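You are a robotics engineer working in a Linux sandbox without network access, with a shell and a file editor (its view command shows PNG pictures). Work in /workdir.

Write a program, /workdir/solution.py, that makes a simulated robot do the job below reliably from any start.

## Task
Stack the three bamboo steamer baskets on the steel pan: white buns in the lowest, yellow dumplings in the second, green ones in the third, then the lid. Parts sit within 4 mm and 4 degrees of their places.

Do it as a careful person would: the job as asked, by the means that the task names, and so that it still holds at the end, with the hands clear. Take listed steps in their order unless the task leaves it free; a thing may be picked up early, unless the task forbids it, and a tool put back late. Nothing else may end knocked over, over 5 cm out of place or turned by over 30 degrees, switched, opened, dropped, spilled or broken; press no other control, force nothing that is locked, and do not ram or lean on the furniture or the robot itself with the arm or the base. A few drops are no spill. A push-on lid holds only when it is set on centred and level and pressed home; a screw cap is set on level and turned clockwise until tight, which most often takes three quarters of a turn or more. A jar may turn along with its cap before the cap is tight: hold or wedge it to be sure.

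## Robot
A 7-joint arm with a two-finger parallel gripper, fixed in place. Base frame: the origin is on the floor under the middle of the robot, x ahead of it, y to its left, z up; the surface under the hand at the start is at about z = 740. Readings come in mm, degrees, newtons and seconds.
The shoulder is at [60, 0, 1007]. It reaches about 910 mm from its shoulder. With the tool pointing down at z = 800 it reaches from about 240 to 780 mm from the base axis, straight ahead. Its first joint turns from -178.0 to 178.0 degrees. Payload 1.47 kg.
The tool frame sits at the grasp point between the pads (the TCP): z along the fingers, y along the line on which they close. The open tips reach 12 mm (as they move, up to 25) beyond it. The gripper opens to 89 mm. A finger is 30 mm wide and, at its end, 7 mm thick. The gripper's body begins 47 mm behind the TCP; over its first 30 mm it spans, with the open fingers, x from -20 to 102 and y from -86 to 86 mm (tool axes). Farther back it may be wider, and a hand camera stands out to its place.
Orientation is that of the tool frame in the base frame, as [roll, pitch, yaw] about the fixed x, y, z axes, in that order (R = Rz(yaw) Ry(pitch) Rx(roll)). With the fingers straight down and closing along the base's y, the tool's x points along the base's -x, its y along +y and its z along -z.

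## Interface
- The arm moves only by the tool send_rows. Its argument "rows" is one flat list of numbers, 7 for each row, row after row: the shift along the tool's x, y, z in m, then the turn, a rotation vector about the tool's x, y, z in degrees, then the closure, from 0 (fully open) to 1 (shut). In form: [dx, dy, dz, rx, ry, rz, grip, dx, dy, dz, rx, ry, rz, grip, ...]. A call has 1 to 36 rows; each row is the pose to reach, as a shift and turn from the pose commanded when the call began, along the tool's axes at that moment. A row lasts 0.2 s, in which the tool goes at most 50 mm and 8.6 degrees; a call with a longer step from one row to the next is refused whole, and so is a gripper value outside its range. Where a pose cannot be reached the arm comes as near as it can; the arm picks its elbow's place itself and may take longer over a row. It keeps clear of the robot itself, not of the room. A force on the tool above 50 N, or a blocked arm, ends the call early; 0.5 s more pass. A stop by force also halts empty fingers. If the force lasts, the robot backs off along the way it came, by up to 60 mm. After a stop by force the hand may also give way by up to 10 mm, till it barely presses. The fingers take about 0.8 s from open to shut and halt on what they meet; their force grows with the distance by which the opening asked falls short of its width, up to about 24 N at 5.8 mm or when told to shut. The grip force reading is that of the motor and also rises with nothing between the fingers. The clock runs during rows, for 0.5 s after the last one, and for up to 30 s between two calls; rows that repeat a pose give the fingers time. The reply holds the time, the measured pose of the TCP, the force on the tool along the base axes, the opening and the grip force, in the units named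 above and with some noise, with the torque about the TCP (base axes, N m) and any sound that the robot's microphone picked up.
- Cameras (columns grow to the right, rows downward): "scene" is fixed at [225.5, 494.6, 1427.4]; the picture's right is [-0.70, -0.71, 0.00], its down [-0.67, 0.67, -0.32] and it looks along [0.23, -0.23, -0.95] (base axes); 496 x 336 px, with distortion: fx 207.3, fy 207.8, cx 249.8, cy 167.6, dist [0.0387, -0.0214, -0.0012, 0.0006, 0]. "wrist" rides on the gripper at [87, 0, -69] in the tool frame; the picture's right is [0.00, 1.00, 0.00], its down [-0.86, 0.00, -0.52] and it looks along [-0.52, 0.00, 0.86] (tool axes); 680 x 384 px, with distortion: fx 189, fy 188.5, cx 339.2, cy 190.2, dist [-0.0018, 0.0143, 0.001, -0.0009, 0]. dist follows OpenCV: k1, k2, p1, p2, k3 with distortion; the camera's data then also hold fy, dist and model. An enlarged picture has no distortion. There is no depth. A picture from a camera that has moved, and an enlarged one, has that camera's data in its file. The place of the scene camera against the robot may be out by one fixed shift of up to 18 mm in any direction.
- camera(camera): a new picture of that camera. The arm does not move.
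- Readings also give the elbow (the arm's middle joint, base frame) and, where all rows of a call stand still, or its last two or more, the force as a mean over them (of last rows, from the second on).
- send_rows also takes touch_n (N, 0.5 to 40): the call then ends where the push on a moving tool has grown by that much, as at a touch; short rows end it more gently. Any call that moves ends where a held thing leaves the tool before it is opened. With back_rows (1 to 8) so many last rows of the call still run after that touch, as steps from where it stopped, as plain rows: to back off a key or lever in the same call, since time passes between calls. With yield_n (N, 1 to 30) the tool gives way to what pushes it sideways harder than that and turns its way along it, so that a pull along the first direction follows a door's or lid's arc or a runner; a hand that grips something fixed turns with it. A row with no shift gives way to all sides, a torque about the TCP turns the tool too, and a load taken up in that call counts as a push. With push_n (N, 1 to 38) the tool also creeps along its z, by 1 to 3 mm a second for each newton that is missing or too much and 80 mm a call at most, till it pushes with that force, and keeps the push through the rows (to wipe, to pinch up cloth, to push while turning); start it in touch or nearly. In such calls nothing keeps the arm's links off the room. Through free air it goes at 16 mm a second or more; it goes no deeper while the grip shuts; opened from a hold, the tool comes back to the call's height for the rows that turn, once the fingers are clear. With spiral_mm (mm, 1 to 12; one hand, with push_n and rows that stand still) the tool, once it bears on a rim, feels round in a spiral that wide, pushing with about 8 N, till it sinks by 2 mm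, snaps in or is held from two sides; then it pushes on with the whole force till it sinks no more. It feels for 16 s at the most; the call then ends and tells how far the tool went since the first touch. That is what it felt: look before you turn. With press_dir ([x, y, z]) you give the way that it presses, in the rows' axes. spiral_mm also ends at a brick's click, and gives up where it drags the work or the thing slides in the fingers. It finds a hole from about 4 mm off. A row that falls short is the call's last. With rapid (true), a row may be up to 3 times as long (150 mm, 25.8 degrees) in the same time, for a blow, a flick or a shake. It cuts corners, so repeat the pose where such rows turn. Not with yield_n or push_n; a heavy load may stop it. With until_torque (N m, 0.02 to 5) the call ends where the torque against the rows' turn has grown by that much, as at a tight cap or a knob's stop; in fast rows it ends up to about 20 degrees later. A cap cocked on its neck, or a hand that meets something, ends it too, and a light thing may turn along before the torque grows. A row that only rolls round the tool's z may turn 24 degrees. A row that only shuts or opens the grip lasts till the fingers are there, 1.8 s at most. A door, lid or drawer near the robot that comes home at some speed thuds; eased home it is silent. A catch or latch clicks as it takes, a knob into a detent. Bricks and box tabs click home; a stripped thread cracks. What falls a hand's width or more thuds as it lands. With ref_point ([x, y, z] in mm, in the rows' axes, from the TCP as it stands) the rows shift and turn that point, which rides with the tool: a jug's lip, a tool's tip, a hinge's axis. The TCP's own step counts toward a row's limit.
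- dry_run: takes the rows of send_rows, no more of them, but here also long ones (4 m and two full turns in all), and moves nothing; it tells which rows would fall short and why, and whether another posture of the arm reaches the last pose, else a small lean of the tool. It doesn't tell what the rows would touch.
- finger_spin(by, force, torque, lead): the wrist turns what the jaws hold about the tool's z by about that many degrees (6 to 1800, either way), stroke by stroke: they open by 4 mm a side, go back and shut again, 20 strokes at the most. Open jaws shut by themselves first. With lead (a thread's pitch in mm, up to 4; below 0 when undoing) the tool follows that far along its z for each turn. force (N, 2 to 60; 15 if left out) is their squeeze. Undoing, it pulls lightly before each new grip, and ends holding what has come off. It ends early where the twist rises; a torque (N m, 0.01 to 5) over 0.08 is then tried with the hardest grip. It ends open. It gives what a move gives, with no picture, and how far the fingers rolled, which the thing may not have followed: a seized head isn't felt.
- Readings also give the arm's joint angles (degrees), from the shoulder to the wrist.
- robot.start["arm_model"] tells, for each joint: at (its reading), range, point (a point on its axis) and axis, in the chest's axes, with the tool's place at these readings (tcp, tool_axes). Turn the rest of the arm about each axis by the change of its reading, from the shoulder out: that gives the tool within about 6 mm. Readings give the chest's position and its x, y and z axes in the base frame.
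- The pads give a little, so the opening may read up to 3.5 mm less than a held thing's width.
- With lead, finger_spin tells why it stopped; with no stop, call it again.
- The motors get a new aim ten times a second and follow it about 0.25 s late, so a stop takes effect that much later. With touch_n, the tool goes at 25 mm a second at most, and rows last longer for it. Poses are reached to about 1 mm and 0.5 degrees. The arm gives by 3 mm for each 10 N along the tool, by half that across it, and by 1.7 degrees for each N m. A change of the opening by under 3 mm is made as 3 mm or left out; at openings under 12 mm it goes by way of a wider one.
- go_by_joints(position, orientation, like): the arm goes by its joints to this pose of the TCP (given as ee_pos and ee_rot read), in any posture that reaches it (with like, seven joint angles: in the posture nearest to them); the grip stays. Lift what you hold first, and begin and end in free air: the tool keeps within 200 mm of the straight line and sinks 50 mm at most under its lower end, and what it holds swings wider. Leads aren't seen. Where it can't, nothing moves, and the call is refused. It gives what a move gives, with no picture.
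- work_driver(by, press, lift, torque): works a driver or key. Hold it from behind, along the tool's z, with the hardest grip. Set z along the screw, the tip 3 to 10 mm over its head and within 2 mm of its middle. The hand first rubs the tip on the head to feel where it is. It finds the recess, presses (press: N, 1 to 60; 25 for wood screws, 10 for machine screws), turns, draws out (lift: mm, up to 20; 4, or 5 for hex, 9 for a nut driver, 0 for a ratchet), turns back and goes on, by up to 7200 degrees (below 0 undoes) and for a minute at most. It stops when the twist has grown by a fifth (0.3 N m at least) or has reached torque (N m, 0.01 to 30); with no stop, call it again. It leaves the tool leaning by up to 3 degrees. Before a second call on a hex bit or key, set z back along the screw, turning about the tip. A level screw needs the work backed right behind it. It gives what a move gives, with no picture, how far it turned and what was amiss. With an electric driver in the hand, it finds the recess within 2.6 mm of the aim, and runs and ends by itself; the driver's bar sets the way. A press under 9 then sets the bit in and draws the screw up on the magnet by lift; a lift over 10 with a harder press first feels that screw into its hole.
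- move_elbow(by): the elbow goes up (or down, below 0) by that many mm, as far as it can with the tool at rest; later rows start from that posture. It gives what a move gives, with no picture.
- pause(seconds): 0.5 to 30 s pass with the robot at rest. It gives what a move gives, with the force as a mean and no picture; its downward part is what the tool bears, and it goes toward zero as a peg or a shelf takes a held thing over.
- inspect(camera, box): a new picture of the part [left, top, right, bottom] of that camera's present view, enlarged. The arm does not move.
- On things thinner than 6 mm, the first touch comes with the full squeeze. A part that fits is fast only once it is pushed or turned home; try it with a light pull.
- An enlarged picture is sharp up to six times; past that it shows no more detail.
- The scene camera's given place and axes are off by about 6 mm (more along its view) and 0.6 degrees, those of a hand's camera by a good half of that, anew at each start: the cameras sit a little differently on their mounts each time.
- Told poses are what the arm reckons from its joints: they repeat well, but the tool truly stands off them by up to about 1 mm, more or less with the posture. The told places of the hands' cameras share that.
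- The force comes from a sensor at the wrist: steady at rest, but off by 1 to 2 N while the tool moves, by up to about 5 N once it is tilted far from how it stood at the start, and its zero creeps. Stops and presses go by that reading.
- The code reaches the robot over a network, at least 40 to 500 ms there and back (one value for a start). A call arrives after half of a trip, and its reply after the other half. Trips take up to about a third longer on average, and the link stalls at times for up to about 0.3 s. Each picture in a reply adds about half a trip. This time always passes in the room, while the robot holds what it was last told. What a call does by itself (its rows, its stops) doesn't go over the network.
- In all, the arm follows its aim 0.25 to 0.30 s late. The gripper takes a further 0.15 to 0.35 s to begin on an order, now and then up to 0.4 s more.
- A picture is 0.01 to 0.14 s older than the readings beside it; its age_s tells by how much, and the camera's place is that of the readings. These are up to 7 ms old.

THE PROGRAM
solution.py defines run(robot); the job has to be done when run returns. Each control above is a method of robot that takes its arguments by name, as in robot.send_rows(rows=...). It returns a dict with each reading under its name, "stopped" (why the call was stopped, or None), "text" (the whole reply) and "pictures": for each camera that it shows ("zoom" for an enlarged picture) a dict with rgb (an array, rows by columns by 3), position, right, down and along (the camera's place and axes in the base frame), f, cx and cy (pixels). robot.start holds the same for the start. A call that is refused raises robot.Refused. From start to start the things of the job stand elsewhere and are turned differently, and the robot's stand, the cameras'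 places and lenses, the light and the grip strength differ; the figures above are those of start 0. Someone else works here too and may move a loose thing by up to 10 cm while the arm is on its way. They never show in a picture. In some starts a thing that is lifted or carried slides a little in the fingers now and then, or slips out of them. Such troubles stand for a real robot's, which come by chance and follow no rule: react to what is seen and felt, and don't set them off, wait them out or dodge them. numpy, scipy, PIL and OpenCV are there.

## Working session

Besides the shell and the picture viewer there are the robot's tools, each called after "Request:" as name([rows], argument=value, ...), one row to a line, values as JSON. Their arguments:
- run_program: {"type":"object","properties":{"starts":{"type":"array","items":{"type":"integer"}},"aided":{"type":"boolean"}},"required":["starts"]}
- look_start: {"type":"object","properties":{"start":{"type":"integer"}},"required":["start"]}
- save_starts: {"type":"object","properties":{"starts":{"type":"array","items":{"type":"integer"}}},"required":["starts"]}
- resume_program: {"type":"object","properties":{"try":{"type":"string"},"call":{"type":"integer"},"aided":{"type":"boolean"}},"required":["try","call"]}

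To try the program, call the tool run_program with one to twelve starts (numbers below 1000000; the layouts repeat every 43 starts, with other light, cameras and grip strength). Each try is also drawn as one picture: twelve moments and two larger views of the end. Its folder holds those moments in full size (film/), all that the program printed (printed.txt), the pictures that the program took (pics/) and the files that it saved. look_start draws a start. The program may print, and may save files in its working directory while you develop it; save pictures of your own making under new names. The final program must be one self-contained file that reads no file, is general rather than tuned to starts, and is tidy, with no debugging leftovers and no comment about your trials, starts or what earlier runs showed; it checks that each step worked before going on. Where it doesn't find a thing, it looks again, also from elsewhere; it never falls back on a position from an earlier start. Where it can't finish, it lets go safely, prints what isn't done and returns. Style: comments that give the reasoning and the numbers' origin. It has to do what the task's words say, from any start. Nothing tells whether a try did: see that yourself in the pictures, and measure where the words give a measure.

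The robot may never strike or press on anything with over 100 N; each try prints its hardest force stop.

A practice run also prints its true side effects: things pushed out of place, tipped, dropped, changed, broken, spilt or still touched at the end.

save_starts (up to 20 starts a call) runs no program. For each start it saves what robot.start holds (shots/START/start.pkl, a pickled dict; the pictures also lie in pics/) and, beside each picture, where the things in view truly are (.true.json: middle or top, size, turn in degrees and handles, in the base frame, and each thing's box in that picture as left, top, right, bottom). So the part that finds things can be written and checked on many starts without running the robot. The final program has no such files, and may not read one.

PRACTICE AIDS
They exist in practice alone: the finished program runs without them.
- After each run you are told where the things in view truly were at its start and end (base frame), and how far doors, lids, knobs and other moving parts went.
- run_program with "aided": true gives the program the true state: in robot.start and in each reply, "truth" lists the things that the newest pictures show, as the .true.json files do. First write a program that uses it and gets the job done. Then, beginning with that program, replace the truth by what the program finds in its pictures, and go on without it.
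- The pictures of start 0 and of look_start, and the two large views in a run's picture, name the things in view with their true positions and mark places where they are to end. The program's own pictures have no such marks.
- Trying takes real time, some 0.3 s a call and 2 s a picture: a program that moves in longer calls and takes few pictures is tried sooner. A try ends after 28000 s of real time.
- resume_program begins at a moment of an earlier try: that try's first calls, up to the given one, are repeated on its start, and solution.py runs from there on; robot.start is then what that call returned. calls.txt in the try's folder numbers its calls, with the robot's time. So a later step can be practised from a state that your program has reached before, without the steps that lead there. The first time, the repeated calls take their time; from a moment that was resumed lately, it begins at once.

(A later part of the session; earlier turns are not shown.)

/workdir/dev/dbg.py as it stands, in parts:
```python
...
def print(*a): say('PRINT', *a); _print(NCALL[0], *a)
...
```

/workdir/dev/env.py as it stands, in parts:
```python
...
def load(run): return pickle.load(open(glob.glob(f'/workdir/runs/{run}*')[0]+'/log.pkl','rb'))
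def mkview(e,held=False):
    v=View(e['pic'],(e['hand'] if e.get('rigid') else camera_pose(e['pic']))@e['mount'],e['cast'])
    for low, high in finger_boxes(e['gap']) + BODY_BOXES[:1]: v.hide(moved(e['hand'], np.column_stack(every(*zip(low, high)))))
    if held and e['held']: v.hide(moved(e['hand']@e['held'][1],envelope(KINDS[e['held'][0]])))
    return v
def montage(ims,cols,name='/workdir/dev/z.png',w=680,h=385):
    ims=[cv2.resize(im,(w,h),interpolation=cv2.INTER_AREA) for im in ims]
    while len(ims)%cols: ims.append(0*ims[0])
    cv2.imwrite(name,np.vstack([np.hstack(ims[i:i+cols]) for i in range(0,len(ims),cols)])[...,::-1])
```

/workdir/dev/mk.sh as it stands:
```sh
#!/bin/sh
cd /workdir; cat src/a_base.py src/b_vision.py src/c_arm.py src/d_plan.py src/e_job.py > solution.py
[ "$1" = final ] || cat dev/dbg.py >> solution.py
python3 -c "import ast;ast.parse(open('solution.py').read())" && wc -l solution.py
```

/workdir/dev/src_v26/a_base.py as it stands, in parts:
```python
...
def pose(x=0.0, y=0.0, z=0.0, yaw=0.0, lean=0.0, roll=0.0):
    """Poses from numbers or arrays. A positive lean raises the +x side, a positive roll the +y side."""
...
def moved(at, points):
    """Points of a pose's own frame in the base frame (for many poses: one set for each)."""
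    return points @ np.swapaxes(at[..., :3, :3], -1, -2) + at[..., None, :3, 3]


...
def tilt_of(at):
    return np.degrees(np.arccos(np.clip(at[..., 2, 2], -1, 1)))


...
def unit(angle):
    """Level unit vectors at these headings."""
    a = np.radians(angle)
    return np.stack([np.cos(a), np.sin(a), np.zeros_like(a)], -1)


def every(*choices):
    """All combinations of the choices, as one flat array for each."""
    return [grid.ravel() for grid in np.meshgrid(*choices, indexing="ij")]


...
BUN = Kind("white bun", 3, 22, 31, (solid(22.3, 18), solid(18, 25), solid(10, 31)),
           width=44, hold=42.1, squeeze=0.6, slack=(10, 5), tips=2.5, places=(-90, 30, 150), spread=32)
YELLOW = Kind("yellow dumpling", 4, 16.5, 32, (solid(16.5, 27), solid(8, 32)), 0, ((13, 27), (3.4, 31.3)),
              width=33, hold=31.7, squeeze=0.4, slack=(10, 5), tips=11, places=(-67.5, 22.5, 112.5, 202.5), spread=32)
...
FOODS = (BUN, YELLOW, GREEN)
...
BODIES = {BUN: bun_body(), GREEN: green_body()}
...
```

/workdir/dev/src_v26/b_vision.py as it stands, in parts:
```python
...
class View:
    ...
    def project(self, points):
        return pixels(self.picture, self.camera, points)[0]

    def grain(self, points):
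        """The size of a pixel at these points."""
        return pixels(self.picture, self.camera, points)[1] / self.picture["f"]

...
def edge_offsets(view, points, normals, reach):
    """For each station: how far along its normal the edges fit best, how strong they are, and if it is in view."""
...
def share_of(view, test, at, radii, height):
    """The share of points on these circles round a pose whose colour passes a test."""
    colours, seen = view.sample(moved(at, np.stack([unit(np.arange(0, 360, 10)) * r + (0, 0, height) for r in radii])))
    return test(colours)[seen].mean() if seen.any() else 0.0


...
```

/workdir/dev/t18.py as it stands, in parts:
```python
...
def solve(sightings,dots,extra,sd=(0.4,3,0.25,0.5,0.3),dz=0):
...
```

```bash
cd /workdir; cat src/e_job.py
```

```text
# ---------------------------------------------------------------- the job

class Job:
    SPARE_TRIES = 7      # for each step, on top of one for each thing
    HOVER = 18           # between the fingertips or the held thing and what they are about to go down on
    CLOSE, HIGH = 190, 320   # the camera's height over what it looks at

    def __init__(self, robot):
        self.robot, self.arm = robot, Arm(robot)
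        self.eyes, self.room = Eyes(robot, self.arm), Room(self.arm)
        self.held = None    # the thing in the hand, with its pose in the hand's frame
        self.origin = None  # the hand's pose where that thing was gripped
        self.tried = []     # the hand's poses in all grips of this step, so that one which failed is not repeated
        self.overlook = None  # the hand's pose from which the stack is judged
        self.height_error = 0.0  # how much too high the stack shows from there
        self.steps = [kind for food in FOODS for kind in (BASKET, food)] + [LID]

    def build(self):
        self.survey()
        while self.steps:
            self.do_step(self.steps[0])
            self.steps.pop(0)

    # ------------------------------------------------ getting about and looking

    def travel(self, goal):
        cargo = moved(self.held.at, envelope(self.held.kind)) if self.held else np.zeros((0, 3))
        self.arm.follow(self.room.route(goal, cargo), 25 if self.held else 35)
        if self.arm.distance_to(goal) > 5:
            raise Again("the hand did not get there")

    def vantage(self, point, height):
        """A pose with the camera over a point, or as near to that as there is reach and room."""
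        heading = self.arm.heading(pose(*point))
        turn, lean, back, higher = every(np.arange(-90, 91, 30), (14, 24), (0, 30, 60, 120, 200), (0, 60, 120))
        hands = pose(yaw=heading + turn, lean=lean)
        hands[:, :3, 3] = (point + np.outer(height + higher, (0, 0, 1)) - np.outer(back, unit(heading))
                           - hands[:, :3, :3] @ self.eyes.mount[:3, 3])
        cost = (self.room.awkwardness(hands, OPEN) + (back / 20) ** 2 + (higher / 40) ** 2 + lean / 20
                + np.abs(self.arm.twist(hands) - self.arm.twist(self.arm.at)) / 300)
        if not np.isfinite(cost.min()):
            raise Again("that spot cannot be looked at")
        return hands[cost.argmin()]

    def look_from(self, hand):
        self.arm.asked_gap = OPEN
        self.travel(hand)

    def look_down(self, point, height):
        self.look_from(self.vantage(point, height))

    def view(self, point=None, half=0, past_stack=True):
        """A view in which the held thing and, if the look goes past it, the stack count as hidden parts."""
        view = self.eyes.view(point, half)
        if self.held:
            view.hide(moved(self.arm.measured @ self.held.at, envelope(self.held.kind)))
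        for part in self.room.stack[1:] if past_stack else ():
            view.hide(moved(part.at, envelope(part.kind)))
        return view

    def notice(self, view, kind, point, half):
        """Put the loose things of a kind that show round a point on the map, and give them."""
        room, seen = self.room, []
        for at in find(view, kind, (*point[:2], COUNTER + TRAY_FLOOR * (kind in FOODS)), half):
            if kind in FOODS and not room.on_tray(at):
                at = refind(view, kind, raised(at, -TRAY_FLOOR))
            elif kind not in FOODS and view.grain(at[:3, 3]) > 1 and all(apart(at, t.at) > 12 for t in room.of(kind)):
                # From afar one round thing is easily taken for another, so a new one is checked enlarged.
                at = refind(self.view(at[:3, 3] + (0, 0, kind.height), 110), kind, at, 0.72)
            if at is not None and all(apart(at, part.at) > 60 for part in room.stack):
                seen.append(Thing(kind, at))
                room.add(seen[-1])
        # With more on the map than there can be, those that failed to show have been moved.
        missed = [thing for thing in room.of(kind) if thing not in seen and apart(thing.at, pose(*point)) < half]
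        for thing in missed[:max(len(room.of(kind)) - self.left(kind), 0)]:
            room.loose.remove(thing)
        return seen

    def left(self, kind):
        """How many things of a kind are not on the stack."""
        if kind in FOODS and kind not in self.steps:
            return 0
        return kind.count - sum(thing.kind is kind for thing in self.room.stack + self.room.on_top)

    def notice_food(self, point):
        """From above a point: put the tray and the food round it on the map."""
        view = self.view(point, 200)
        tray = find_tray(view, (*point[:2], COUNTER), 260)
        if tray is not None:
            self.room.add(Thing(TRAY, tray))
        return [thing for kind in FOODS if self.left(kind) for thing in self.notice(view, kind, point, 190)]

    def scan(self, point, for_food):
        """Map all that shows from high over a point of the counter."""
        self.look_down(point, self.HIGH)
        view = self.view()
        tray = find_tray(view, point, 500)
        if tray is not None:
            self.room.add(Thing(TRAY, tray))
        for kind in (PAN, LID, BASKET):
            if self.left(kind):
                self.notice(view, kind, point, 450)
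        if for_food:
            self.notice_food(point)

    def spots(self, near):
        """Points all over the known part of the counter, from this one outwards."""
        x, y = every(np.arange(-900, 901, 50), np.arange(-900, 901, 50))
        grid, visited = np.column_stack([x + self.arm.shoulder[0], y + self.arm.shoulder[1], COUNTER + 0 * x]), []
        distance = np.hypot(x, y)
        while True:
            options = grid[(self.room.outside(grid) == 0) & (distance > 330)]
            for spot in visited:
                options = options[np.linalg.norm(options - spot, axis=1) > 180]
            if not len(options):
                return
            visited.append(options[np.linalg.norm(options[:, :2] - near[:2], axis=1).argmin()])
            yield visited[-1]

    def search(self, kind, near, least=1):
        """Look from one spot after another until so many things of a kind are on the map."""
        for spot in self.spots(near):
            if len(self.room.of(kind)) >= least:
                return
            try:
                self.scan(spot, kind in FOODS)
            except Again as why:
                print(f"Looking for a {kind.name}: {why}")
        if not self.room.of(kind):
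            raise Trouble(f"no {kind.name} is to be seen")

    def fetch(self, kind):
        """A loose thing of this kind, freshly seen from above; the farthest first, as it needs the best place."""
        near = self.room.stack[0].at[:3, 3] if self.room.stack else self.arm.at[:3, 3]
        for _ in range(6):
            self.search(kind, near)
            thing = max(self.room.of(kind), key=lambda thing: apart(thing.at, pose(*self.arm.shoulder)))
            near = thing.at[:3, 3]
            if kind in FOODS:
                point = self.room.of(TRAY)[0].at[:3, 3] if self.room.on_tray(thing.at) else near
                self.look_down(point, self.HIGH)
                seen = [other for other in self.notice_food(point) if other.kind is kind]
                if seen:
                    return max(seen, key=lambda thing: apart(thing.at, pose(*self.arm.shoulder)))
            else:
                point = near + (0, 0, kind.rings[0][1])
                self.look_down(point, self.CLOSE)
                view = self.view(point, 125)
                for found in self.notice(view, kind, point, 25):
                    found.at = with_heading(view, kind, found.at)
                    return found
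            if thing in self.room.loose:
                self.room.loose.remove(thing)
            self.scan(np.r_[near[:2], COUNTER], kind in FOODS)
        raise Trouble(f"no {kind.name} shows clearly")

    # ------------------------------------------------ getting ready

    def survey(self):
        """Find everything, beginning where the scene camera shows the blue tray."""
        picture = self.robot.start["pictures"]["scene"]
        plan = Plan(View(picture, camera_pose(picture), colour_cast(picture)), np.r_[self.arm.shoulder[:2], COUNTER], 900, 4)
        patches = plan.blobs(is_blue(plan.colours), 15e3, 80e3)
        point = max(patches, key=len).mean(0) if patches else np.r_[self.arm.at[:2, 3], COUNTER]
        self.room.widen(point + 100 * unit(np.arange(0, 360, 30)))
        self.scan(point, True)
        self.search(YELLOW, point, 3)
        for kind in (PAN, LID, BASKET):
            self.search(kind, self.middle_of(PAN, LID, BASKET), kind.count)
        self.feel_counter()
        self.calibrate()
        self.scan(self.middle_of(PAN, LID, BASKET), False)
        self.stand_on(self.fetch(PAN))

    def middle_of(self, *kinds):
        things = [thing for thing in self.room.loose if thing.kind in kinds] or self.room.loose
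        return np.r_[np.mean([thing.at[:2, 3] for thing in things], 0), COUNTER]

    def feel_counter(self):
        """The told height can be 3 mm off, which is more than the fingertips have to spare. One light touch tells."""
        room, arm, middle = self.room, self.arm, self.middle_of(PAN, TRAY)
        x, y = every(*(np.arange(-250, 251, 20) + middle[:2, None]))
        hands = pose(x, y, COUNTER + tip_length(GREEN.hold), arm.heading(pose(x, y)))
        tips = hands[:, None, :3, 3] * (1, 1, 0)
        cost = (room.awkwardness(hands, GREEN.hold) + np.maximum(40 - room.clearance(tips, None), 0) / 3
                + room.outside(tips[:, 0]) + [100 * room.on_tray(hand) for hand in hands]
                + apart(hands, pose(*middle)) / 100)
        arm.asked_gap = GREEN.hold
        for _ in range(4):
            hand = hands[cost.argmin()]
            self.travel(raised(hand, 62))
            short = arm.feel_down(hand, 6)
            touched = arm.reply["stopped"]
            arm.rise(62)
            if touched and abs(short) < 5:
                arm.sag += short
                arm.note(arm.reply)
                return
            cost += 100 * (apart(hands, hand) < 80)
        print("The counter's height is uncertain.")

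    def calibrate(self):
        """The camera sits up to 6 mm off its told place. The yellow dumplings' red dots serve as marks to find that."""
        for _ in range(3):
            dots = np.array([thing.at[:3, 3] for thing in self.room.of(YELLOW)]) + (0, 0, DOT_HEIGHT)
            middle = dots.mean(0)
            heading, distance = self.arm.heading(pose(*middle)), apart(pose(*middle), pose(*self.arm.shoulder))
            x, y, _ = self.arm.shoulder + unit(heading) * min(distance, 620)
            sightings = []
            for twist, lean, height in ((-120, 0, 150), (0, 0, 150), (120, 0, 150), (0, 0, 250), (0, 30, 170)):
                self.travel(pose(x, y, COUNTER + height, heading + twist, lean))
                view = self.view(middle, np.linalg.norm(dots - middle, axis=1).max() + 30)
                plan = Plan(view, middle, 160, 0.5)
                found = np.array([blob.mean(0) for blob in plan.blobs(is_dot(plan.colours), 15, 110)]).reshape(-1, 3)
                which, match = np.nonzero(np.linalg.norm(dots[:, None] - found, axis=2) < 20)
                sightings.append((self.arm.measured, view.picture, which, view.project(found[match])))
            if all(len(which) for _, _, which, _ in sightings[:3]) and self.eyes.calibrate(sightings, dots) < 0.7:
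                return
            self.scan(np.r_[middle[:2], COUNTER], True)
            self.search(YELLOW, middle)
        print("The camera's calibration is uncertain.")

    def stand_on(self, pan):
        """Make the pan the foot of the stack. The leaflet draws it with its -y handle towards the cook."""
        if (np.linalg.inv(pan.at) @ pose(*self.arm.shoulder))[1, 3] > 0:
            pan.at = pan.at @ pose(yaw=180)
        self.room.loose.remove(pan)
        self.room.stack = [pan]
        self.choose_overlook()

    # ------------------------------------------------ the stack

    def choose_overlook(self):
        """The arm stands up to 1 mm off, depending on its posture. So all levels are judged from one and the same."""
        self.overlook = self.vantage(self.room.stack[0].at[:3, 3] + (0, 0, STACK_HEIGHT), 140)

    def seat(self, kind):
        """The frame in which a thing's places on the stack are given."""
        pan, top = self.room.stack[0], self.room.stack[-1]
        # Up to 1 mm of the play in each joint is used to keep the stack on the pan's axis.
        xy = top.at[:2, 3] + (pan.at - top.at)[:2, 3] / max(apart(pan.at, top.at), 1)
        return pose(*xy, top.at[2, 3] + (BASKET_FLOOR if kind in FOODS else top.kind.height - NEST), yaw_of(pan.at))

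    def rim(self):
        top = self.room.stack[-1]
        return top.at[:3, 3] + (0, 0, top.kind.height)

    def stack_offset(self, view):
        """How far the stack's top shows from where it is on the map, or None if it is not about there."""
        top = self.room.stack[-1]
        at = refind(view, top.kind, top.at)
        return None if at is None or apart(at, top.at) > 6 else (at - top.at)[:3, 3]

    def shift_stack(self, by):
        for thing in self.room.stack + self.room.on_top:
            thing.at = pose(*by) @ thing.at

    def recover_stack(self):
        """Find the stack again after it has been moved."""
        top = self.room.stack[-1]
        for spot in self.spots(self.rim()):
            self.look_down(np.r_[spot[:2], self.rim()[2]], 260)
            for at in find(self.view(past_stack=False), top.kind, np.r_[spot[:2], top.at[2, 3]], 160):
                self.shift_stack(at[:3, 3] - top.at[:3, 3])
                pan = self.room.stack[0]
                self.look_down(moved(pan.at, np.array([[0, -90, PAN.height]]))[0], self.CLOSE + 50)
                yaw = yaw_of(with_heading(self.view(pan.at[:3, 3], 140), PAN, pan.at))
                pan.at = pan.at @ pose(yaw=wrap(yaw - yaw_of(pan.at), 180))
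                self.choose_overlook()
                return
        raise Trouble("the stack is not to be seen")

    def review(self, kind):
        """Look down on the stack and note the things of this step that rest on it."""
        self.room.on_top = self.room.on_top if kind in FOODS else self.room.on_top[:1]
        for _ in range(3):
            self.look_from(self.overlook)
            view = self.view(self.rim(), 125, past_stack=False)
            if kind not in FOODS:
                for at in find(view, kind, self.seat(kind)[:3, 3], 20):
                    at = raised(fit(view, kind, at, RAISED, (4, 2.5)), -self.height_error)
                    self.room.on_top = [Thing(kind, with_heading(view, kind, at))]
                    return
            offset = self.stack_offset(view)
            if offset is not None:
                self.shift_stack(offset)
                top = self.room.stack[-1]
                self.height_error = (fit(view, top.kind, top.at, RAISED, (4, 2.5)) - top.at)[2, 3]
                found = find(view, kind, self.seat(kind)[:3, 3], 45) if kind in FOODS else []
                self.room.on_top = [Thing(kind, at) for at in found if apart(at, self.seat(kind)) < 55]
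                return
            self.recover_stack()
        raise Trouble("the top of the stack does not show clearly")

    def miss(self, thing, place):
        """How far a thing is from a place, as a share of the 4 mm and 4 degrees allowed."""
        kind, seat = thing.kind, self.seat(thing.kind)
        own = pose(*kind.spread * unit(place), place + 90 * (kind is GREEN))
        # It has to sit right both on the part under it and over the pan.
        aside = max(apart(thing.at, pose(*part.at[:3, 3], yaw_of(seat)) @ own)
                    for part in (self.room.stack[0], self.room.stack[-1]))
        turn = abs(wrap(yaw_of(thing.at) - yaw_of(seat @ own), kind.period)) if kind.period else 0
        return max(aside, abs(thing.at[2, 3] - seat[2, 3]), turn) / 4

    def do_step(self, kind):
        """Bring things of a kind to the stack, and put right those that sit badly, until all its places are filled."""
        tries, self.tried = len(kind.places) + self.SPARE_TRIES, []
        for attempt in range(tries + 1):
            try:
                self.review(kind)
                # Until the tries run short, a margin is kept for the camera's error and for what goes on a basket.
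                allowed = 1 if attempt >= tries - 3 else 0.6 if kind is BASKET else 0.8
                free = [p for p in kind.places if all(self.miss(thing, p) > allowed for thing in self.room.on_top)]
                astray = [t for t in self.room.on_top if all(self.miss(t, p) > allowed for p in kind.places)]
                if not free:
                    if kind not in FOODS:
                        part = self.room.on_top.pop()
                        self.room.stack.append(Thing(kind, pose(*part.at[:2, 3], self.seat(kind)[2, 3], yaw_of(part.at))))
                    self.room.on_top = []
                    return
                if attempt < tries:
                    self.take(astray[0] if astray else self.fetch(kind), free)
                    self.put(free)
            except Again as why:
                print(f"{kind.name}: {why}; trying again")
                self.let_go()
        raise Trouble(f"the {kind.name} does not get into its place")

    # ------------------------------------------------ taking and putting

    def staging(self, kind, hands):
        """Where the hand waits before it goes down. A basket or the lid would hide the stack, so it stays back."""
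        if kind in FOODS:
            return raised(hands, BASKET.height - BASKET_FLOOR + self.HOVER)
        back = np.broadcast_to(np.eye(4), hands.shape).copy()
        back[..., :3, 3] = -50 * unit(yaw_of(hands)) + (0, 0, NEST + self.HOVER)
        return back @ hands

    def putting_costs(self, kind, places, ways, without=None):
        """The settings at these places, and the cost of each setting (rows) in each way of holding (columns)."""
        own, cost = settings(kind, places)
        hands = (self.seat(kind) @ own)[:, None] @ ways
        via = self.staging(kind, hands)
        over = raised(hands, max((via - hands)[..., 2, 3].max(), self.retreat(kind)))
        return own, cost[:, None] + self.room.awkwardness(hands, kind.width + kind.slack[-1], (via, over), without)

    def retreat(self, kind):
        """How far the open hand has to rise to be clear of a thing on the stack."""
        return (BASKET.height - BASKET_FLOOR if kind in FOODS else kind.height) - kind.tips + 7

    def take(self, thing, places):
        """Grip a thing in the way that suits both its place and the one that it is going to."""
        kind, room, arm = thing.kind, self.room, self.arm
        ways, cost = grips(kind)
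        # In a basket there is little room, so the hand may come down off centre and draw the food in as it closes.
        cramped = kind in FOODS and thing in room.on_top
        yaw, aside = every([0] if kind.period else np.arange(0, 360, 15), (-3, -1.5, 0, 1.5, 3) if cramped else [0])
        turns = pose(yaw=yaw) @ pose(y=aside)
        hands = (thing.at @ turns)[:, None] @ ways
        lift = (BASKET.height - BASKET_FLOOR if cramped else kind.height) - kind.tips + self.HOVER
        cost = cost + self.putting_costs(kind, places, ways, thing)[1].min(0) + (aside[:, None] / 1.5) ** 2
        for earlier in self.tried:
            cost += 8 * (np.linalg.norm((hands - earlier) @ (80, 0, 0, 1), axis=-1) < 15)
        total = np.array([cost + room.awkwardness(hands, kind.width + slack, [raised(hands, lift)], thing) + 1.5 * i
                          for i, slack in enumerate(kind.slack)])
        opening, turn, way = np.unravel_index(total.argmin(), total.shape)
        if not total.min() < 150:
            raise Trouble(f"there is no way to grip the {kind.name}")
        hand = hands[turn, way]
        self.tried.append(hand)
        arm.asked_gap = kind.width + kind.slack[opening]
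        self.travel(raised(hand, lift))
        if thing in room.loose:
            # A last look, from the posture of the grip: someone may have moved it while the arm was on its way.
            view = self.view(thing.at[:3, 3] + (0, 0, kind.height / 2), kind.radius + 25)
            at = refind(view, kind, thing.at)
            if at is None or apart(at, thing.at) > 6 or abs(wrap(yaw_of(at) - yaw_of(thing.at))) > 8:
                raise Again("it is no longer where it was")
            hand = at @ turns[turn] @ ways[way]
            self.travel(raised(hand, lift))
        if arm.feel_down(hand) > 2.5:
            raise Again("the fingers met something on the way down")
        if kind in FOODS:
            gripped = arm.pinch(kind.hold, kind.squeeze)
        else:
            arm.grip(kind.hold)
            gripped = abs(arm.gap - kind.width) < 3.5
        if not gripped:
            arm.grip(kind.width + kind.slack[-1])
            raise Again("the fingers did not close on it")
        for things in (room.loose, room.on_top):
            if thing in things:
                things.remove(thing)
        # The fingers centre the thing between them; in the other directions it stays where it was.
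        drift = (np.linalg.inv(arm.measured) @ hand)[:3, 3] * (1, 0, 1)
        self.held, self.origin = Thing(kind, pose(*drift) @ np.linalg.inv(ways[way])), arm.at

    def check_hold(self):
        """Make sure that the thing is still in the hand, and measure how a basket or the lid hangs in it."""
        kind, hand = self.held.kind, self.arm.measured
        at = hand @ self.held.at
        view = self.eyes.view(None if kind not in FOODS else at[:3, 3] + (0, 0, kind.height / 2), 50)
        if not (looks_like(view, kind, at) if kind in FOODS else abs(self.arm.gap - kind.width) < 3.5):
            self.held = None
            raise Again("it is not in the fingers")
        # A tilt is hard to see from here, so it is assumed only if a plain shift does not explain the picture.
        for free, least in () if kind in FOODS else ((SLID, 0.8), (SWUNG, 0.65)):
            fits = [fit(view, kind, raised(at, -slid), free, frame=hand) for slid in (0, 4, 8)]
            shares = [agreement(view, kind, now) for now in fits]
            if max(shares) > least:
                self.held.at = np.linalg.inv(hand) @ fits[np.argmax(shares)]
                return

    def put(self, places):
        """Set the held thing down in the best of these places."""
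        kind, arm = self.held.kind, self.arm
        for _ in range(4):
            own, cost = self.putting_costs(kind, places, np.linalg.inv(self.held.at)[None])
            if not cost.min() < 150:
                raise Again("its place cannot be reached in this grip")
            place = self.seat(kind) @ own[cost.argmin()]
            planned = place @ np.linalg.inv(self.held.at)
            self.travel(self.staging(kind, planned))
            self.check_hold()
            offset = self.stack_offset(self.view(self.rim(), 95, past_stack=False))
            if offset is None:
                raise Again("the stack is no longer where it was")
            # A small offset is the arm's own in this posture. A larger one means that the stack has moved.
            if np.linalg.norm(offset) > 3:
                self.shift_stack(offset)
            hand = pose(*offset) @ place @ np.linalg.inv(self.held.at)
            if apart(hand, planned) < 6:
                break
        arm.follow([arm.line(raised(hand, self.staging(kind, hand)[2, 3] - hand[2, 3]))], 15)
        # Food is let go just over the slats. A basket or the lid goes down until it bears.
        if arm.feel_down(hand, 0 if kind in FOODS else 3) > 14:
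            raise Again("it met something on the way down")
        self.room.on_top.append(Thing(kind, arm.measured @ self.held.at))
        self.release()

    def release(self):
        kind, self.held = self.held.kind, None
        self.arm.grip(kind.width + kind.slack[-1])
        self.arm.rise(self.retreat(kind))

    def let_go(self):
        """Get the hand empty and free: what it holds goes back to where it was taken from."""
        try:
            if self.held:
                self.check_hold()
                self.travel(raised(self.origin, 60))
                self.arm.feel_down(self.origin)
        except Again as why:
            print(f"Putting it back: {why}")
        if self.held:
            thing = Thing(self.held.kind, self.arm.measured @ self.held.at)
            if thing.at[2, 3] < COUNTER + 10:
                self.room.add(thing)
            self.release()
        else:
            self.arm.rise(50)


def run(robot):
    job = Job(robot)
    try:
        job.build()
        print("Done: the steamer is stacked and closed.")
    except (Trouble, Again, robot.Refused) as why:
        print(f"Stopped: {why}. Not done: {', '.join(kind.name for kind in job.steps)}.")
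        job.let_go()
```

```bash
cd /workdir; cat dev/dbg.py; cat dev/env.py; cat dev/e24.py; cat dev/t26.py; cat dev/t27.py; cat dev/mkbuns.py; cat dev/sub.py
```

```text
# ---- development only
import pickle, time, traceback
np.set_printoptions(precision=1, suppress=True, linewidth=200)
NAMES = {PAN: 'pan', BASKET: 'basket', LID: 'lid', BUN: 'bun', YELLOW: 'open', GREEN: 'cres', TRAY: 'tray'}
LOG = []; TRUTH = [None]; NCALL = [0]; TRACE = []
class Proxy:
    def __init__(s, r): s._r = r; s.start = r.start; s.Refused = r.Refused; TRUTH[0] = r.start.get('truth')
    def __getattr__(s, n):
        f = getattr(s._r, n)
        def g(**k):
            r = f(**k); NCALL[0] += 1
            if r.get('truth') is not None: TRUTH[0] = r['truth']; watch(r['truth'])
            if r.get('stopped') and 'as much as' not in r['stopped']: say('STOP', r['stopped'], r.get('force'), r.get('finger_gap'))
            if n == 'send_rows' and any(w in r['text'] for w in ('short', 'sound', 'heard', 'thud')): say('TEXT', r['text'].replace('\n', ' | ')[:600])
            return r
        return g
SEEN = []
def watch(T):
    j = JOB[0]
    for t in T:
        if not any(n in t['name'] for n in NAMES.values()): continue
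        c = np.array(t['centre'])
        if j and j.held and NAMES[j.held.kind] in t['name'] and np.linalg.norm(c - moved(j.arm.measured @ j.held.at, np.array([[0, 0, j.held.kind.height / 2]]))[0]) < 40: continue
        if j and j.held and NAMES[j.held.kind] in t['name'] and c[2] > 775 and np.linalg.norm(c[:2] - j.room.stack[0].at[:2, 3]) > 200: continue
        if any(u['name'] == t['name'] and np.linalg.norm(c - u['centre']) < 4 and abs(u['tilt'] - t['tilt']) < 5 for u in SEEN): continue
        SEEN.append(t)
        if NCALL[0] > 3 and not (j.held and NAMES[j.held.kind] in t['name']) and (not j.room.stack or t['tilt'] > 2 or np.linalg.norm(c[:2] - j.room.stack[0].at[:2, 3]) > 45 or 'pan' in t['name']): say('NEW', t['name'], t['centre'], 'yaw', t['yaw'], 'tilt', t['tilt'])
def say(*a): TRACE.append(' '.join(str(x) for x in (NCALL[0],) + a))
def err(kind, at):
    T = [t for t in TRUTH[0] or [] if NAMES[kind] in t['name']]
    if not T: return ''
    c = moved(at, np.array([[0, 0, kind.height / 2]]))[0]
    t = min(T, key=lambda t: np.linalg.norm(c - t['centre']))
    return 'err %s yaw %.1f tilt %.1f/%s' % (c - t['centre'], wrap(yaw_of(at) - t['yaw'], kind.period) if kind.period else 0, tilt_of(at), t['tilt'])
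def hook(cls, name, before=None, after=None):
    f = getattr(cls, name)
    def g(s, *a, **k):
        if before: before(s, *a, **k)
        r = f(s, *a, **k)
        if after: after(s, r, *a, **k)
        return r
    setattr(cls, name, g)
def rel(s, t):
    k = t.kind; p = min(k.places, key=lambda p: s.miss(t, p)); q = numbers(np.linalg.inv(s.seat(k) @ pose(*k.spread * unit(p), p)) @ t.at)
    return 'rad %.1f tan %.1f dz %.1f turn %.1f pan %.1f' % (*q[:3], wrap(q[3] - 90 * (k is GREEN), k.period) if k.period else 0, apart(s.seat(k), s.room.stack[0].at))
hook(Job, 'stack_offset', after=lambda s, r, v: say('  offset', r, 'raised', (fit(v, s.room.stack[-1].kind, s.room.stack[-1].at, RAISED) - s.room.stack[-1].at)[:3, 3]) if s.held else None)
def hn(arm): q = numbers(arm.measured); return '%s tw %.0f st %.0f' % (q, arm.twist(arm.measured), arm.stretch(arm.measured))
hook(Eyes, 'view', after=lambda s, v, *a, **k: LOG.append(dict(call=NCALL[0], pic=v.picture, hand=s.arm.measured, gap=s.arm.gap, cast=s.cast, mount=s.mount, rigid=True, truth=TRUTH[0], args=a, held=JOB[0].held and (NAMES[JOB[0].held.kind], JOB[0].held.at), who=[f.name for f in traceback.extract_stack()[-6:-2]])))
hook(Eyes, 'calibrate', after=lambda s, r, si, d: say('cal', [len(x[2]) for x in si], 'miss %.2f' % r, numbers(np.linalg.inv(s.told_mount) @ s.mount).round(2).tolist(), 'cast', (s.cast * 100)))
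hook(Job, 'scan', after=lambda s, r, p, f: say('scan', p, [(NAMES[t.kind], *t.at[:2, 3].round().astype(int).tolist()) for t in s.room.loose]))
hook(Job, 'fetch', after=lambda s, t, k: say('fetch', NAMES[k], numbers(t.at)[:4], err(k, t.at)))
hook(Job, 'review', after=lambda s, r, k: say('review', NAMES[k], 'top', err(s.room.stack[-1].kind, s.room.stack[-1].at), *['\n     miss %s %.1f %s %s' % (NAMES[k], 4 * min(s.miss(t, p) for p in k.places), rel(s, t), err(k, t.at)) for t in s.room.on_top]))
hook(Job, 'take', after=lambda s, r, t, p: say('took', NAMES[t.kind], hn(s.arm), 'gap', s.arm.gap, 'F', s.arm.reply['grasp_force']))
hook(Arm, 'pinch', after=lambda s, r, g, f: say('  pinch', r, 'asked %.1f' % s.asked_gap, s.gap, s.reply['grasp_force']))
hook(Job, 'check_hold', after=lambda s, r: say('hold', s.arm.gap, s.arm.reply['grasp_force'], err(s.held.kind, s.arm.measured @ s.held.at)))
hook(Arm, 'feel_down', after=lambda s, r, g, f=0: say('  down short %.1f' % r, 'touch' if s.reply['stopped'] else '', s.reply['force'], hn(s), 'xy %.1f' % apart(s.measured, g)))
JOB = [None]
hook(Job, 'build', before=lambda s: JOB.__setitem__(0, s))
_run = run; _print = print
def print(*a): say('PRINT', *a); _print(NCALL[0], *a)
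def run(robot):
    t0 = time.time(); c0 = time.process_time()
    try: _run(Proxy(robot))
    except Exception: print(traceback.format_exc())
    finally:
        _print('calls', NCALL[0], 'pics', len(LOG), 'real %.0f cpu %.0f' % (time.time() - t0, time.process_time() - c0))
        open('trace.txt', 'w').write('\n'.join(TRACE) + '\n'); pickle.dump(LOG, open('log.pkl', 'wb'))
import sys,time,pickle,glob
exec(''.join(open(f'/workdir/src/{n}.py').read() for n in ('a_base','b_vision','c_arm','d_plan','e_job')))
np.set_printoptions(precision=1,suppress=True,linewidth=200)
NAMES = {PAN: 'pan', BASKET: 'basket', LID: 'lid', BUN: 'bun', YELLOW: 'open', GREEN: 'cres', TRAY: 'tray'}
KINDS={v:k for k,v in NAMES.items()}
def load(run): return pickle.load(open(glob.glob(f'/workdir/runs/{run}*')[0]+'/log.pkl','rb'))
def mkview(e,held=False):
    v=View(e['pic'],(e['hand'] if e.get('rigid') else camera_pose(e['pic']))@e['mount'],e['cast'])
    for low, high in finger_boxes(e['gap']) + BODY_BOXES[:1]: v.hide(moved(e['hand'], np.column_stack(every(*zip(low, high)))))
    if held and e['held']: v.hide(moved(e['hand']@e['held'][1],envelope(KINDS[e['held'][0]])))
    return v
def montage(ims,cols,name='/workdir/dev/z.png',w=680,h=385):
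    ims=[cv2.resize(im,(w,h),interpolation=cv2.INTER_AREA) for im in ims]
    while len(ims)%cols: ims.append(0*ims[0])
    cv2.imwrite(name,np.vstack([np.hstack(ims[i:i+cols]) for i in range(0,len(ims),cols)])[...,::-1])
import pickle
def run(robot):
    job=Job(robot); arm=job.arm; rng=np.random.default_rng(int(abs(robot.start['ee_pos'][0])*10)); D=[]
    np.set_printoptions(precision=1, suppress=True, linewidth=200)
    job.survey(); job.do_step(BASKET); job.putting_costs=lambda k,p,w,t=None:(None,np.zeros((1,len(w))))
    pan=job.room.stack[0].at[:3,3]; tray=job.room.of(TRAY)[0].at
    side=pan+unit(-44)*190-unit(46)*10
    def record(tag):
        r=robot.camera(camera='wrist'); return r['truth']
    for i,kind in enumerate(rng.permutation([BUN,BUN,BUN,YELLOW,YELLOW,YELLOW,GREEN,GREEN,GREEN])):
      try:
        thing=job.fetch(kind); job.tried=[]; job.take(thing,kind.places)
        where=i%3; spot=(thing.at[:3,3]*1,side+unit(60*i)*45-(0,0,0),pan+(0,0,57)+unit(40*i)*25)[where]
        lean,roll=(rng.uniform(20,60),0) if kind is not GREEN else (rng.uniform(0,40),rng.uniform(-45,45))
        h=pose(yaw=arm.heading(pose(*spot))+rng.uniform(-60,60),lean=lean,roll=roll); h[:3,3]=spot+(0,0,rng.uniform(75,100))-h[:3,:3]@job.held.at[:3,3]
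        job.travel(h); job.held=None; arm.grip(70); arm.rise(30)
        for k,turn in enumerate((None,-100,0,100)):
            if turn is None: job.look_down(spot,job.HIGH); v=job.eyes.view(spot,200)
            else:
                hd=pose(yaw=arm.heading(pose(*c))+turn,lean=10); hd[:3,3]=c+(0,0,95)-unit(yaw_of(hd))*10
                if arm.out_of_reach(hd)>0: continue
                job.look_from(hd); v=job.eyes.view(c,60)
            T=robot.camera(camera='wrist')['truth']
            if turn is None:
                C=[t for t in T if kind.name.split()[-1] in t['name'] and {BUN:'bun',YELLOW:'open',GREEN:'cres'}[kind] in t['name'] and (t['tilt']>3 or not any(np.linalg.norm(np.array(t['centre'][:2])-o.at[:2,3])<4 for o in job.room.loose))]
                C=[t for t in C if not any(np.linalg.norm(np.array(t['centre'])-d['t']['centre'])<4 for d in D)]
                if not C: print(kind.name,'gone'); break
                t=min(C,key=lambda t:np.linalg.norm(np.array(t['centre'][:2])-spot[:2])); c=np.array(t['centre'])
                print(kind.name,('tray','counter','basket')[where],'lean %.0f roll %.0f'%(lean,roll),'off %.0f'%np.linalg.norm(c[:2]-spot[:2]),t['centre'][2],'tilt',t['tilt'],t['foot_top_z'])
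            D.append(dict(kind=kind.name,where=where,i=i,t=t,truth=T,pic=v.picture,hand=arm.measured,gap=arm.gap,cast=job.eyes.cast,mount=job.eyes.mount,rigid=True,held=None,turn=turn))
            if t['tilt']<3: break
      except (Again,Trouble) as e: print(kind.name,e); job.let_go()
    pickle.dump(D,open('log.pkl','wb'))
exec(open('dev/env.py').read())
ims=[]
for d in sorted(glob.glob('runs/052_*')):
    for e in pickle.load(open(d+'/log.pkl','rb')):
        if e['t']['tilt']>3 and sys.argv[1] in e['kind']:
            v=mkview(e); c=np.array(e['t']['centre'],float); p=v.project(c); r=int(45/v.grain(c))
            im=cv2.resize(cv2.getRectSubPix(e['pic']['rgb'],(2*r,2*r),tuple(p.astype(float))),(170,170),interpolation=cv2.INTER_CUBIC); cv2.putText(im,f"{e['t']['tilt']} {e['turn']} {2*r}",(3,12),0,.4,(255,255,0),1); ims.append(im)
montage(ims,8,w=170,h=170)
exec(open('dev/env.py').read())
B=pickle.load(open('dev/B.pkl','rb')); ims=[]; done=set()
for run,who,e,T in B:
    if (run,who) in done or who=='exp' or run[:3]!='051': continue
    done.add((run,who)); v=mkview(e); t=T[0]
    P=Plan(v,np.array(t['centre'])+(0,0,13),26,.45); g=P.colours[...,0]; g=np.clip((g-g[58,58])*300+170,0,255).astype(np.uint8)
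    im=np.dstack([g]*3).copy(); cv2.putText(im,who[:6]+run[9:],(1,10),0,.35,(255,0,0),1); ims.append((who,im))
ims.sort(key=lambda a:a[0]); montage([i for _,i in ims],12,w=116,h=116)
# small store of bun sightings: crops of the views with their true poses
exec(open('dev/env.py').read())
B=[]
for d in sorted(glob.glob('runs/044_*')+glob.glob('runs/051_*')+glob.glob('runs/052_*')):
    for e in pickle.load(open(d+'/log.pkl','rb')):
        who=e['who'][-2] if 'who' in e else 'exp'
        if who not in('take','review','notice_food','check_hold','exp') or not e['truth']: continue
        if who=='check_hold' and e['held'][0]!='bun': continue
        T=[t for t in e['truth'] if 'bun' in t['name']]
        if who=='review': T=[t for t in T if 800<t['centre'][2]<820 and not any('basket' in u['name'] and u['centre'][2]>830 for u in e['truth'])]
        elif who=='notice_food': T=[t for t in T if t['centre'][2]<770]
        elif who=='exp': T=[t for t in T if t['centre']==e['t']['centre']]
        else: T=[t for t in T if np.linalg.norm(np.array(e['args'][0])-t['centre'])<9]
        if T: B.append((d[5:],who,{k:e.get(k) for k in ('pic','hand','gap','cast','mount','rigid','held','call')},T))
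pickle.dump(B,open('dev/B.pkl','wb')); print(len(B))
def sub(path,*pairs):
    s=open(path).read()
    for a,b in pairs:
        assert s.count(a)==1,(path,a,s.count(a))
        s=s.replace(a,b)
    open(path,'w').write(s)
```

```bash
cd /workdir; sh dev/mk.sh final; python3 dev/t26.py ''; ls runs | grep 052
```

```text
1345 solution.py
052_start19
052_start23
052_start31
052_start32
```

View /workdir/dev/z.png

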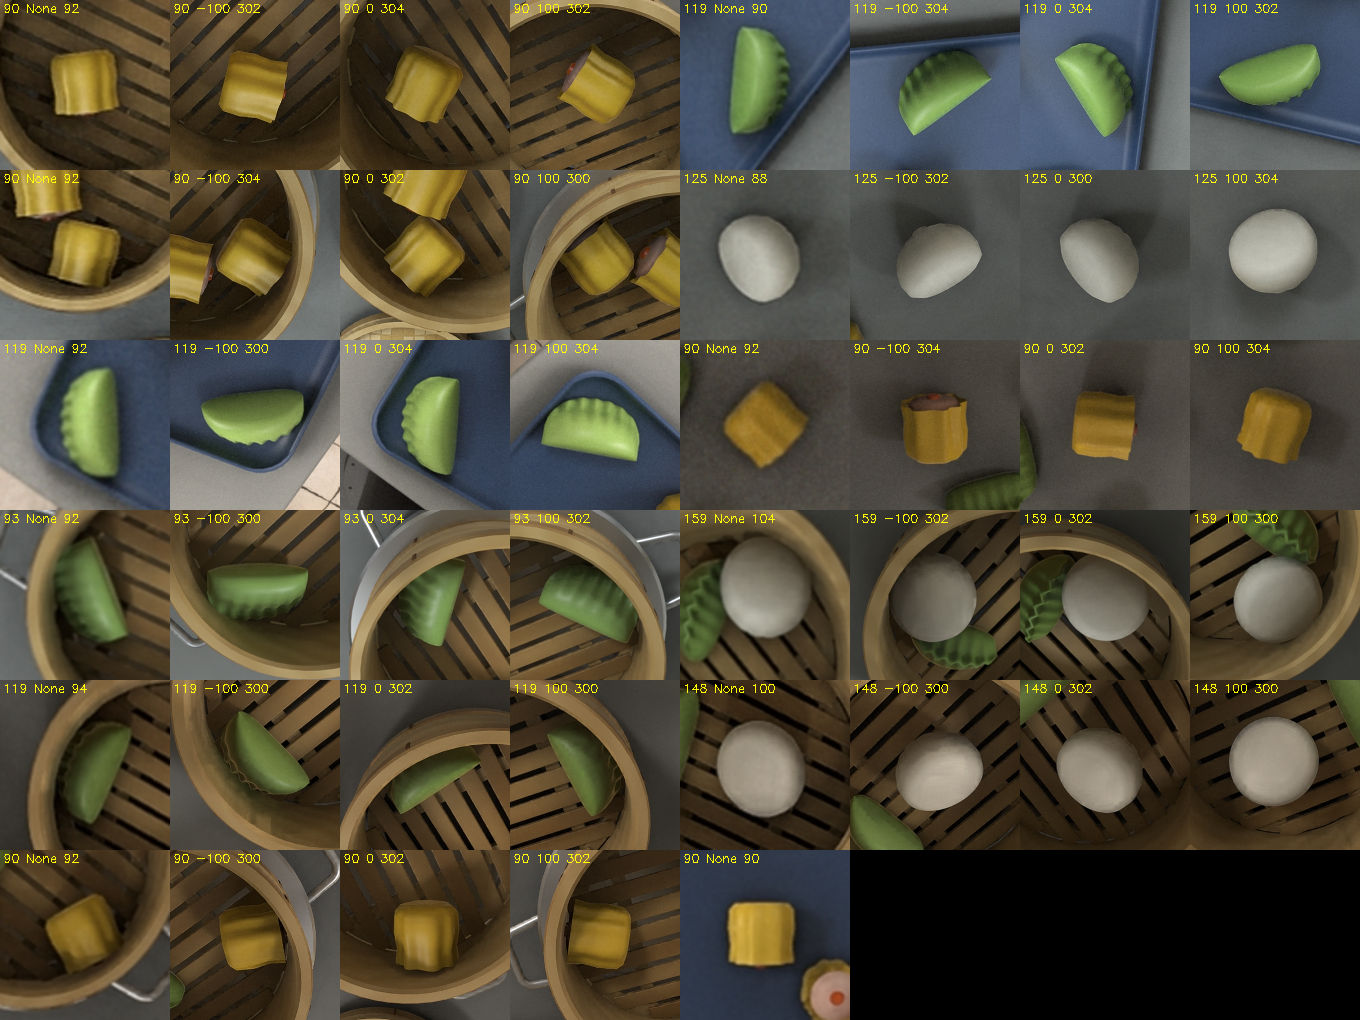

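```bash
cd /workdir; cat > dev/t28.py <<'E'
exec(open('dev/env.py').read())
def yellow_body():
    around, level = every(np.arange(0, 360, 10), np.arange(5))
    return unit(around) * np.array([12, 15, 16.5, 16.7, 16.5])[level, None] + np.outer(np.array([0, 2.5, 7, 13, 28.5])[level], (0, 0, 1))
BODIES[YELLOW]=yellow_body()
def silhouette(view, kind, at):
    body = BODIES[kind]
    corners = body[ConvexHull(view.project(moved(at, body))).vertices]
    corners = np.vstack([corners, corners[:1]])
    length = np.r_[0, np.cumsum(np.linalg.norm(np.diff(corners, axis=0), axis=1))]
    points = np.column_stack([np.interp(np.linspace(0, length[-1], 72, endpoint=False), length, c) for c in corners.T])
    eye = (np.linalg.inv(at) @ view.camera)[:3, 3]
    normals = np.cross(np.roll(points, -1, 0) - np.roll(points, 1, 0), points - eye)
    normals *= np.sign(((points - body.mean(0)) * normals).sum(1))[:, None] / np.linalg.norm(normals, axis=1)[:, None]
    return points[:, None], normals
def middle(kind,at): return moved(at,np.array([[0,0,kind.height/2-2]]))[0]
def fit_freely(views, kind, at, reaches=(7,7,5,4,3,3,2,2)):
    for reach in reaches:
        centre = middle(kind, at); rows=[]
        for view in views:
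            own, normals = silhouette(view, kind, at)
            points, normals = moved(at, own), normals @ at[:3, :3].T
            offsets, strength, seen = edge_offsets(view, points, normals, reach)
            rows.append(np.c_[normals, np.cross(points[:, 0] - centre, normals) * np.radians(1), offsets, strength][seen])
        rows=np.vstack(rows); A,b,s=rows[:,:6],rows[:,6],rows[:,7]
        x=np.zeros(6)
        for _ in range(4):
            w=s/s.mean()/(1+((A@x-b)/(reach/4))**2)
            x=np.linalg.solve(A.T*w@A+np.diag([.1,.1,.1,.01,.01,.01]),A.T*w@b)
        at=pose(*centre+x[:3],x[5],-x[4],x[3])@pose(*-centre)@at
    return at, (s/(1+((A@x-b)/0.6)**2)).mean()
if __name__=='__main__':
  ims=[]; K={k.name:k for k in FOODS}; rng=np.random.default_rng(0)
  for d in sorted(glob.glob('runs/052_*')):
    D=pickle.load(open(d+'/log.pkl','rb'))
    for i in sorted({e['i'] for e in D}):
        E=[e for e in D if e['i']==i and e['turn'] is not None]
        if len(E)<3: continue
        kind=K[E[0]['kind']]; t=E[0]['t']; views=[mkview(e) for e in E]; c=np.array(t['centre'],float)+rng.normal(0,2.5,3)
        t0=time.time(); R=[]
        starts=every(np.arange(0,360,30),(100,150) if kind is BUN else (90,) if kind is YELLOW else (-110,110))
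        for yaw,roll in zip(*starts):
            at=pose(*c,yaw,0,roll)@pose(z=2-kind.height/2)
            at,sc=fit_freely(views,kind,at)
            pk=np.mean([share_of(v,is_pink,at,(2,6),30) for v in views]) if kind is YELLOW else 0
            R.append((sc,pk,at))
        R.sort(key=lambda r:-r[0]*(1+r[1])); at=R[0][2]
        other=next((r for r in R if r[2][:3,2]@at[:3,2]<.85),R[0])
        print(kind.name,t['tilt'],'fit %.0f'%tilt_of(at),'sc %.3f pk %.2f other %.3f pk %.2f tilt %.0f'%(*R[0][:2],*other[:2],tilt_of(other[2])),'n',sum(r[2][:3,2]@at[:3,2]>.97 for r in R),middle(kind,at)-t['centre'],'low %.1f'%moved(at,BODIES[kind])[:,2].min(),'%.1fs'%(time.time()-t0))
        for v in views:
            im=v.picture['rgb'].copy(); own,_=silhouette(v,kind,at)
            for p in v.project(moved(at,own[:,0])): cv2.circle(im,tuple(p.round().astype(int).tolist()),1,(255,0,255),-1)
            a,b=v.project(moved(at,np.array([[0,0,0],[0,0,45.]]))).round().astype(int).tolist(); cv2.arrowedLine(im,a,b,(0,255,255),2)
            p=v.project(c); r=int(38/v.grain(c)); ims.append(cv2.getRectSubPix(im,(2*r,2*r),tuple(p.astype(float))))
  montage(ims,6,w=220,h=220)
E
python3 dev/t28.py
```

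```text
yellow dumpling 90 fit 91 sc 0.697 pk 0.33 other 0.572 pk 0.00 tilt 97 n 3 [1.5 1.6 0.8] low 797.1 0.4s
green dumpling 119 fit 120 sc 0.717 pk 0.00 other 0.338 pk 0.00 tilt 117 n 7 [-1.4  0.5  2.2] low 744.6 0.7s
yellow dumpling 90 fit 93 sc 0.719 pk 0.05 other 0.595 pk 0.00 tilt 86 n 3 [2.1 0.7 2.1] low 797.9 0.4s
white bun 125 fit 120 sc 0.549 pk 0.00 other 0.408 pk 0.00 tilt 125 n 12 [-1.1  1.1  2.1] low 738.2 0.7s
green dumpling 119 fit 119 sc 0.700 pk 0.00 other 0.349 pk 0.00 tilt 59 n 3 [ 1.5 -0.2  2.7] low 745.0 0.7s
yellow dumpling 90 fit 92 sc 0.705 pk 0.33 other 0.589 pk 0.00 tilt 97 n 3 [-0.6  2.   1.2] low 740.2 0.3s
green dumpling 93 fit 105 sc 0.468 pk 0.00 other 0.275 pk 0.00 tilt 84 n 6 [ 1.4 -2.   4.3] low 801.3 0.7s
white bun 159 fit 155 sc 0.696 pk 0.00 other 0.627 pk 0.00 tilt 22 n 16 [0.4 0.2 3.1] low 752.5 0.7s
green dumpling 119 fit 106 sc 0.517 pk 0.00 other 0.294 pk 0.00 tilt 119 n 2 [-1.5 -3.4 -2.3] low 745.0 0.7s
white bun 148 fit 140 sc 0.878 pk 0.00 other 0.767 pk 0.00 tilt 43 n 17 [-1.4  0.8  2.2] low 750.1 0.7s
yellow dumpling 90 fit 93 sc 0.639 pk 0.10 other 0.544 pk 0.00 tilt 90 n 3 [1.3 2.  1.7] low 797.5 0.4s
```

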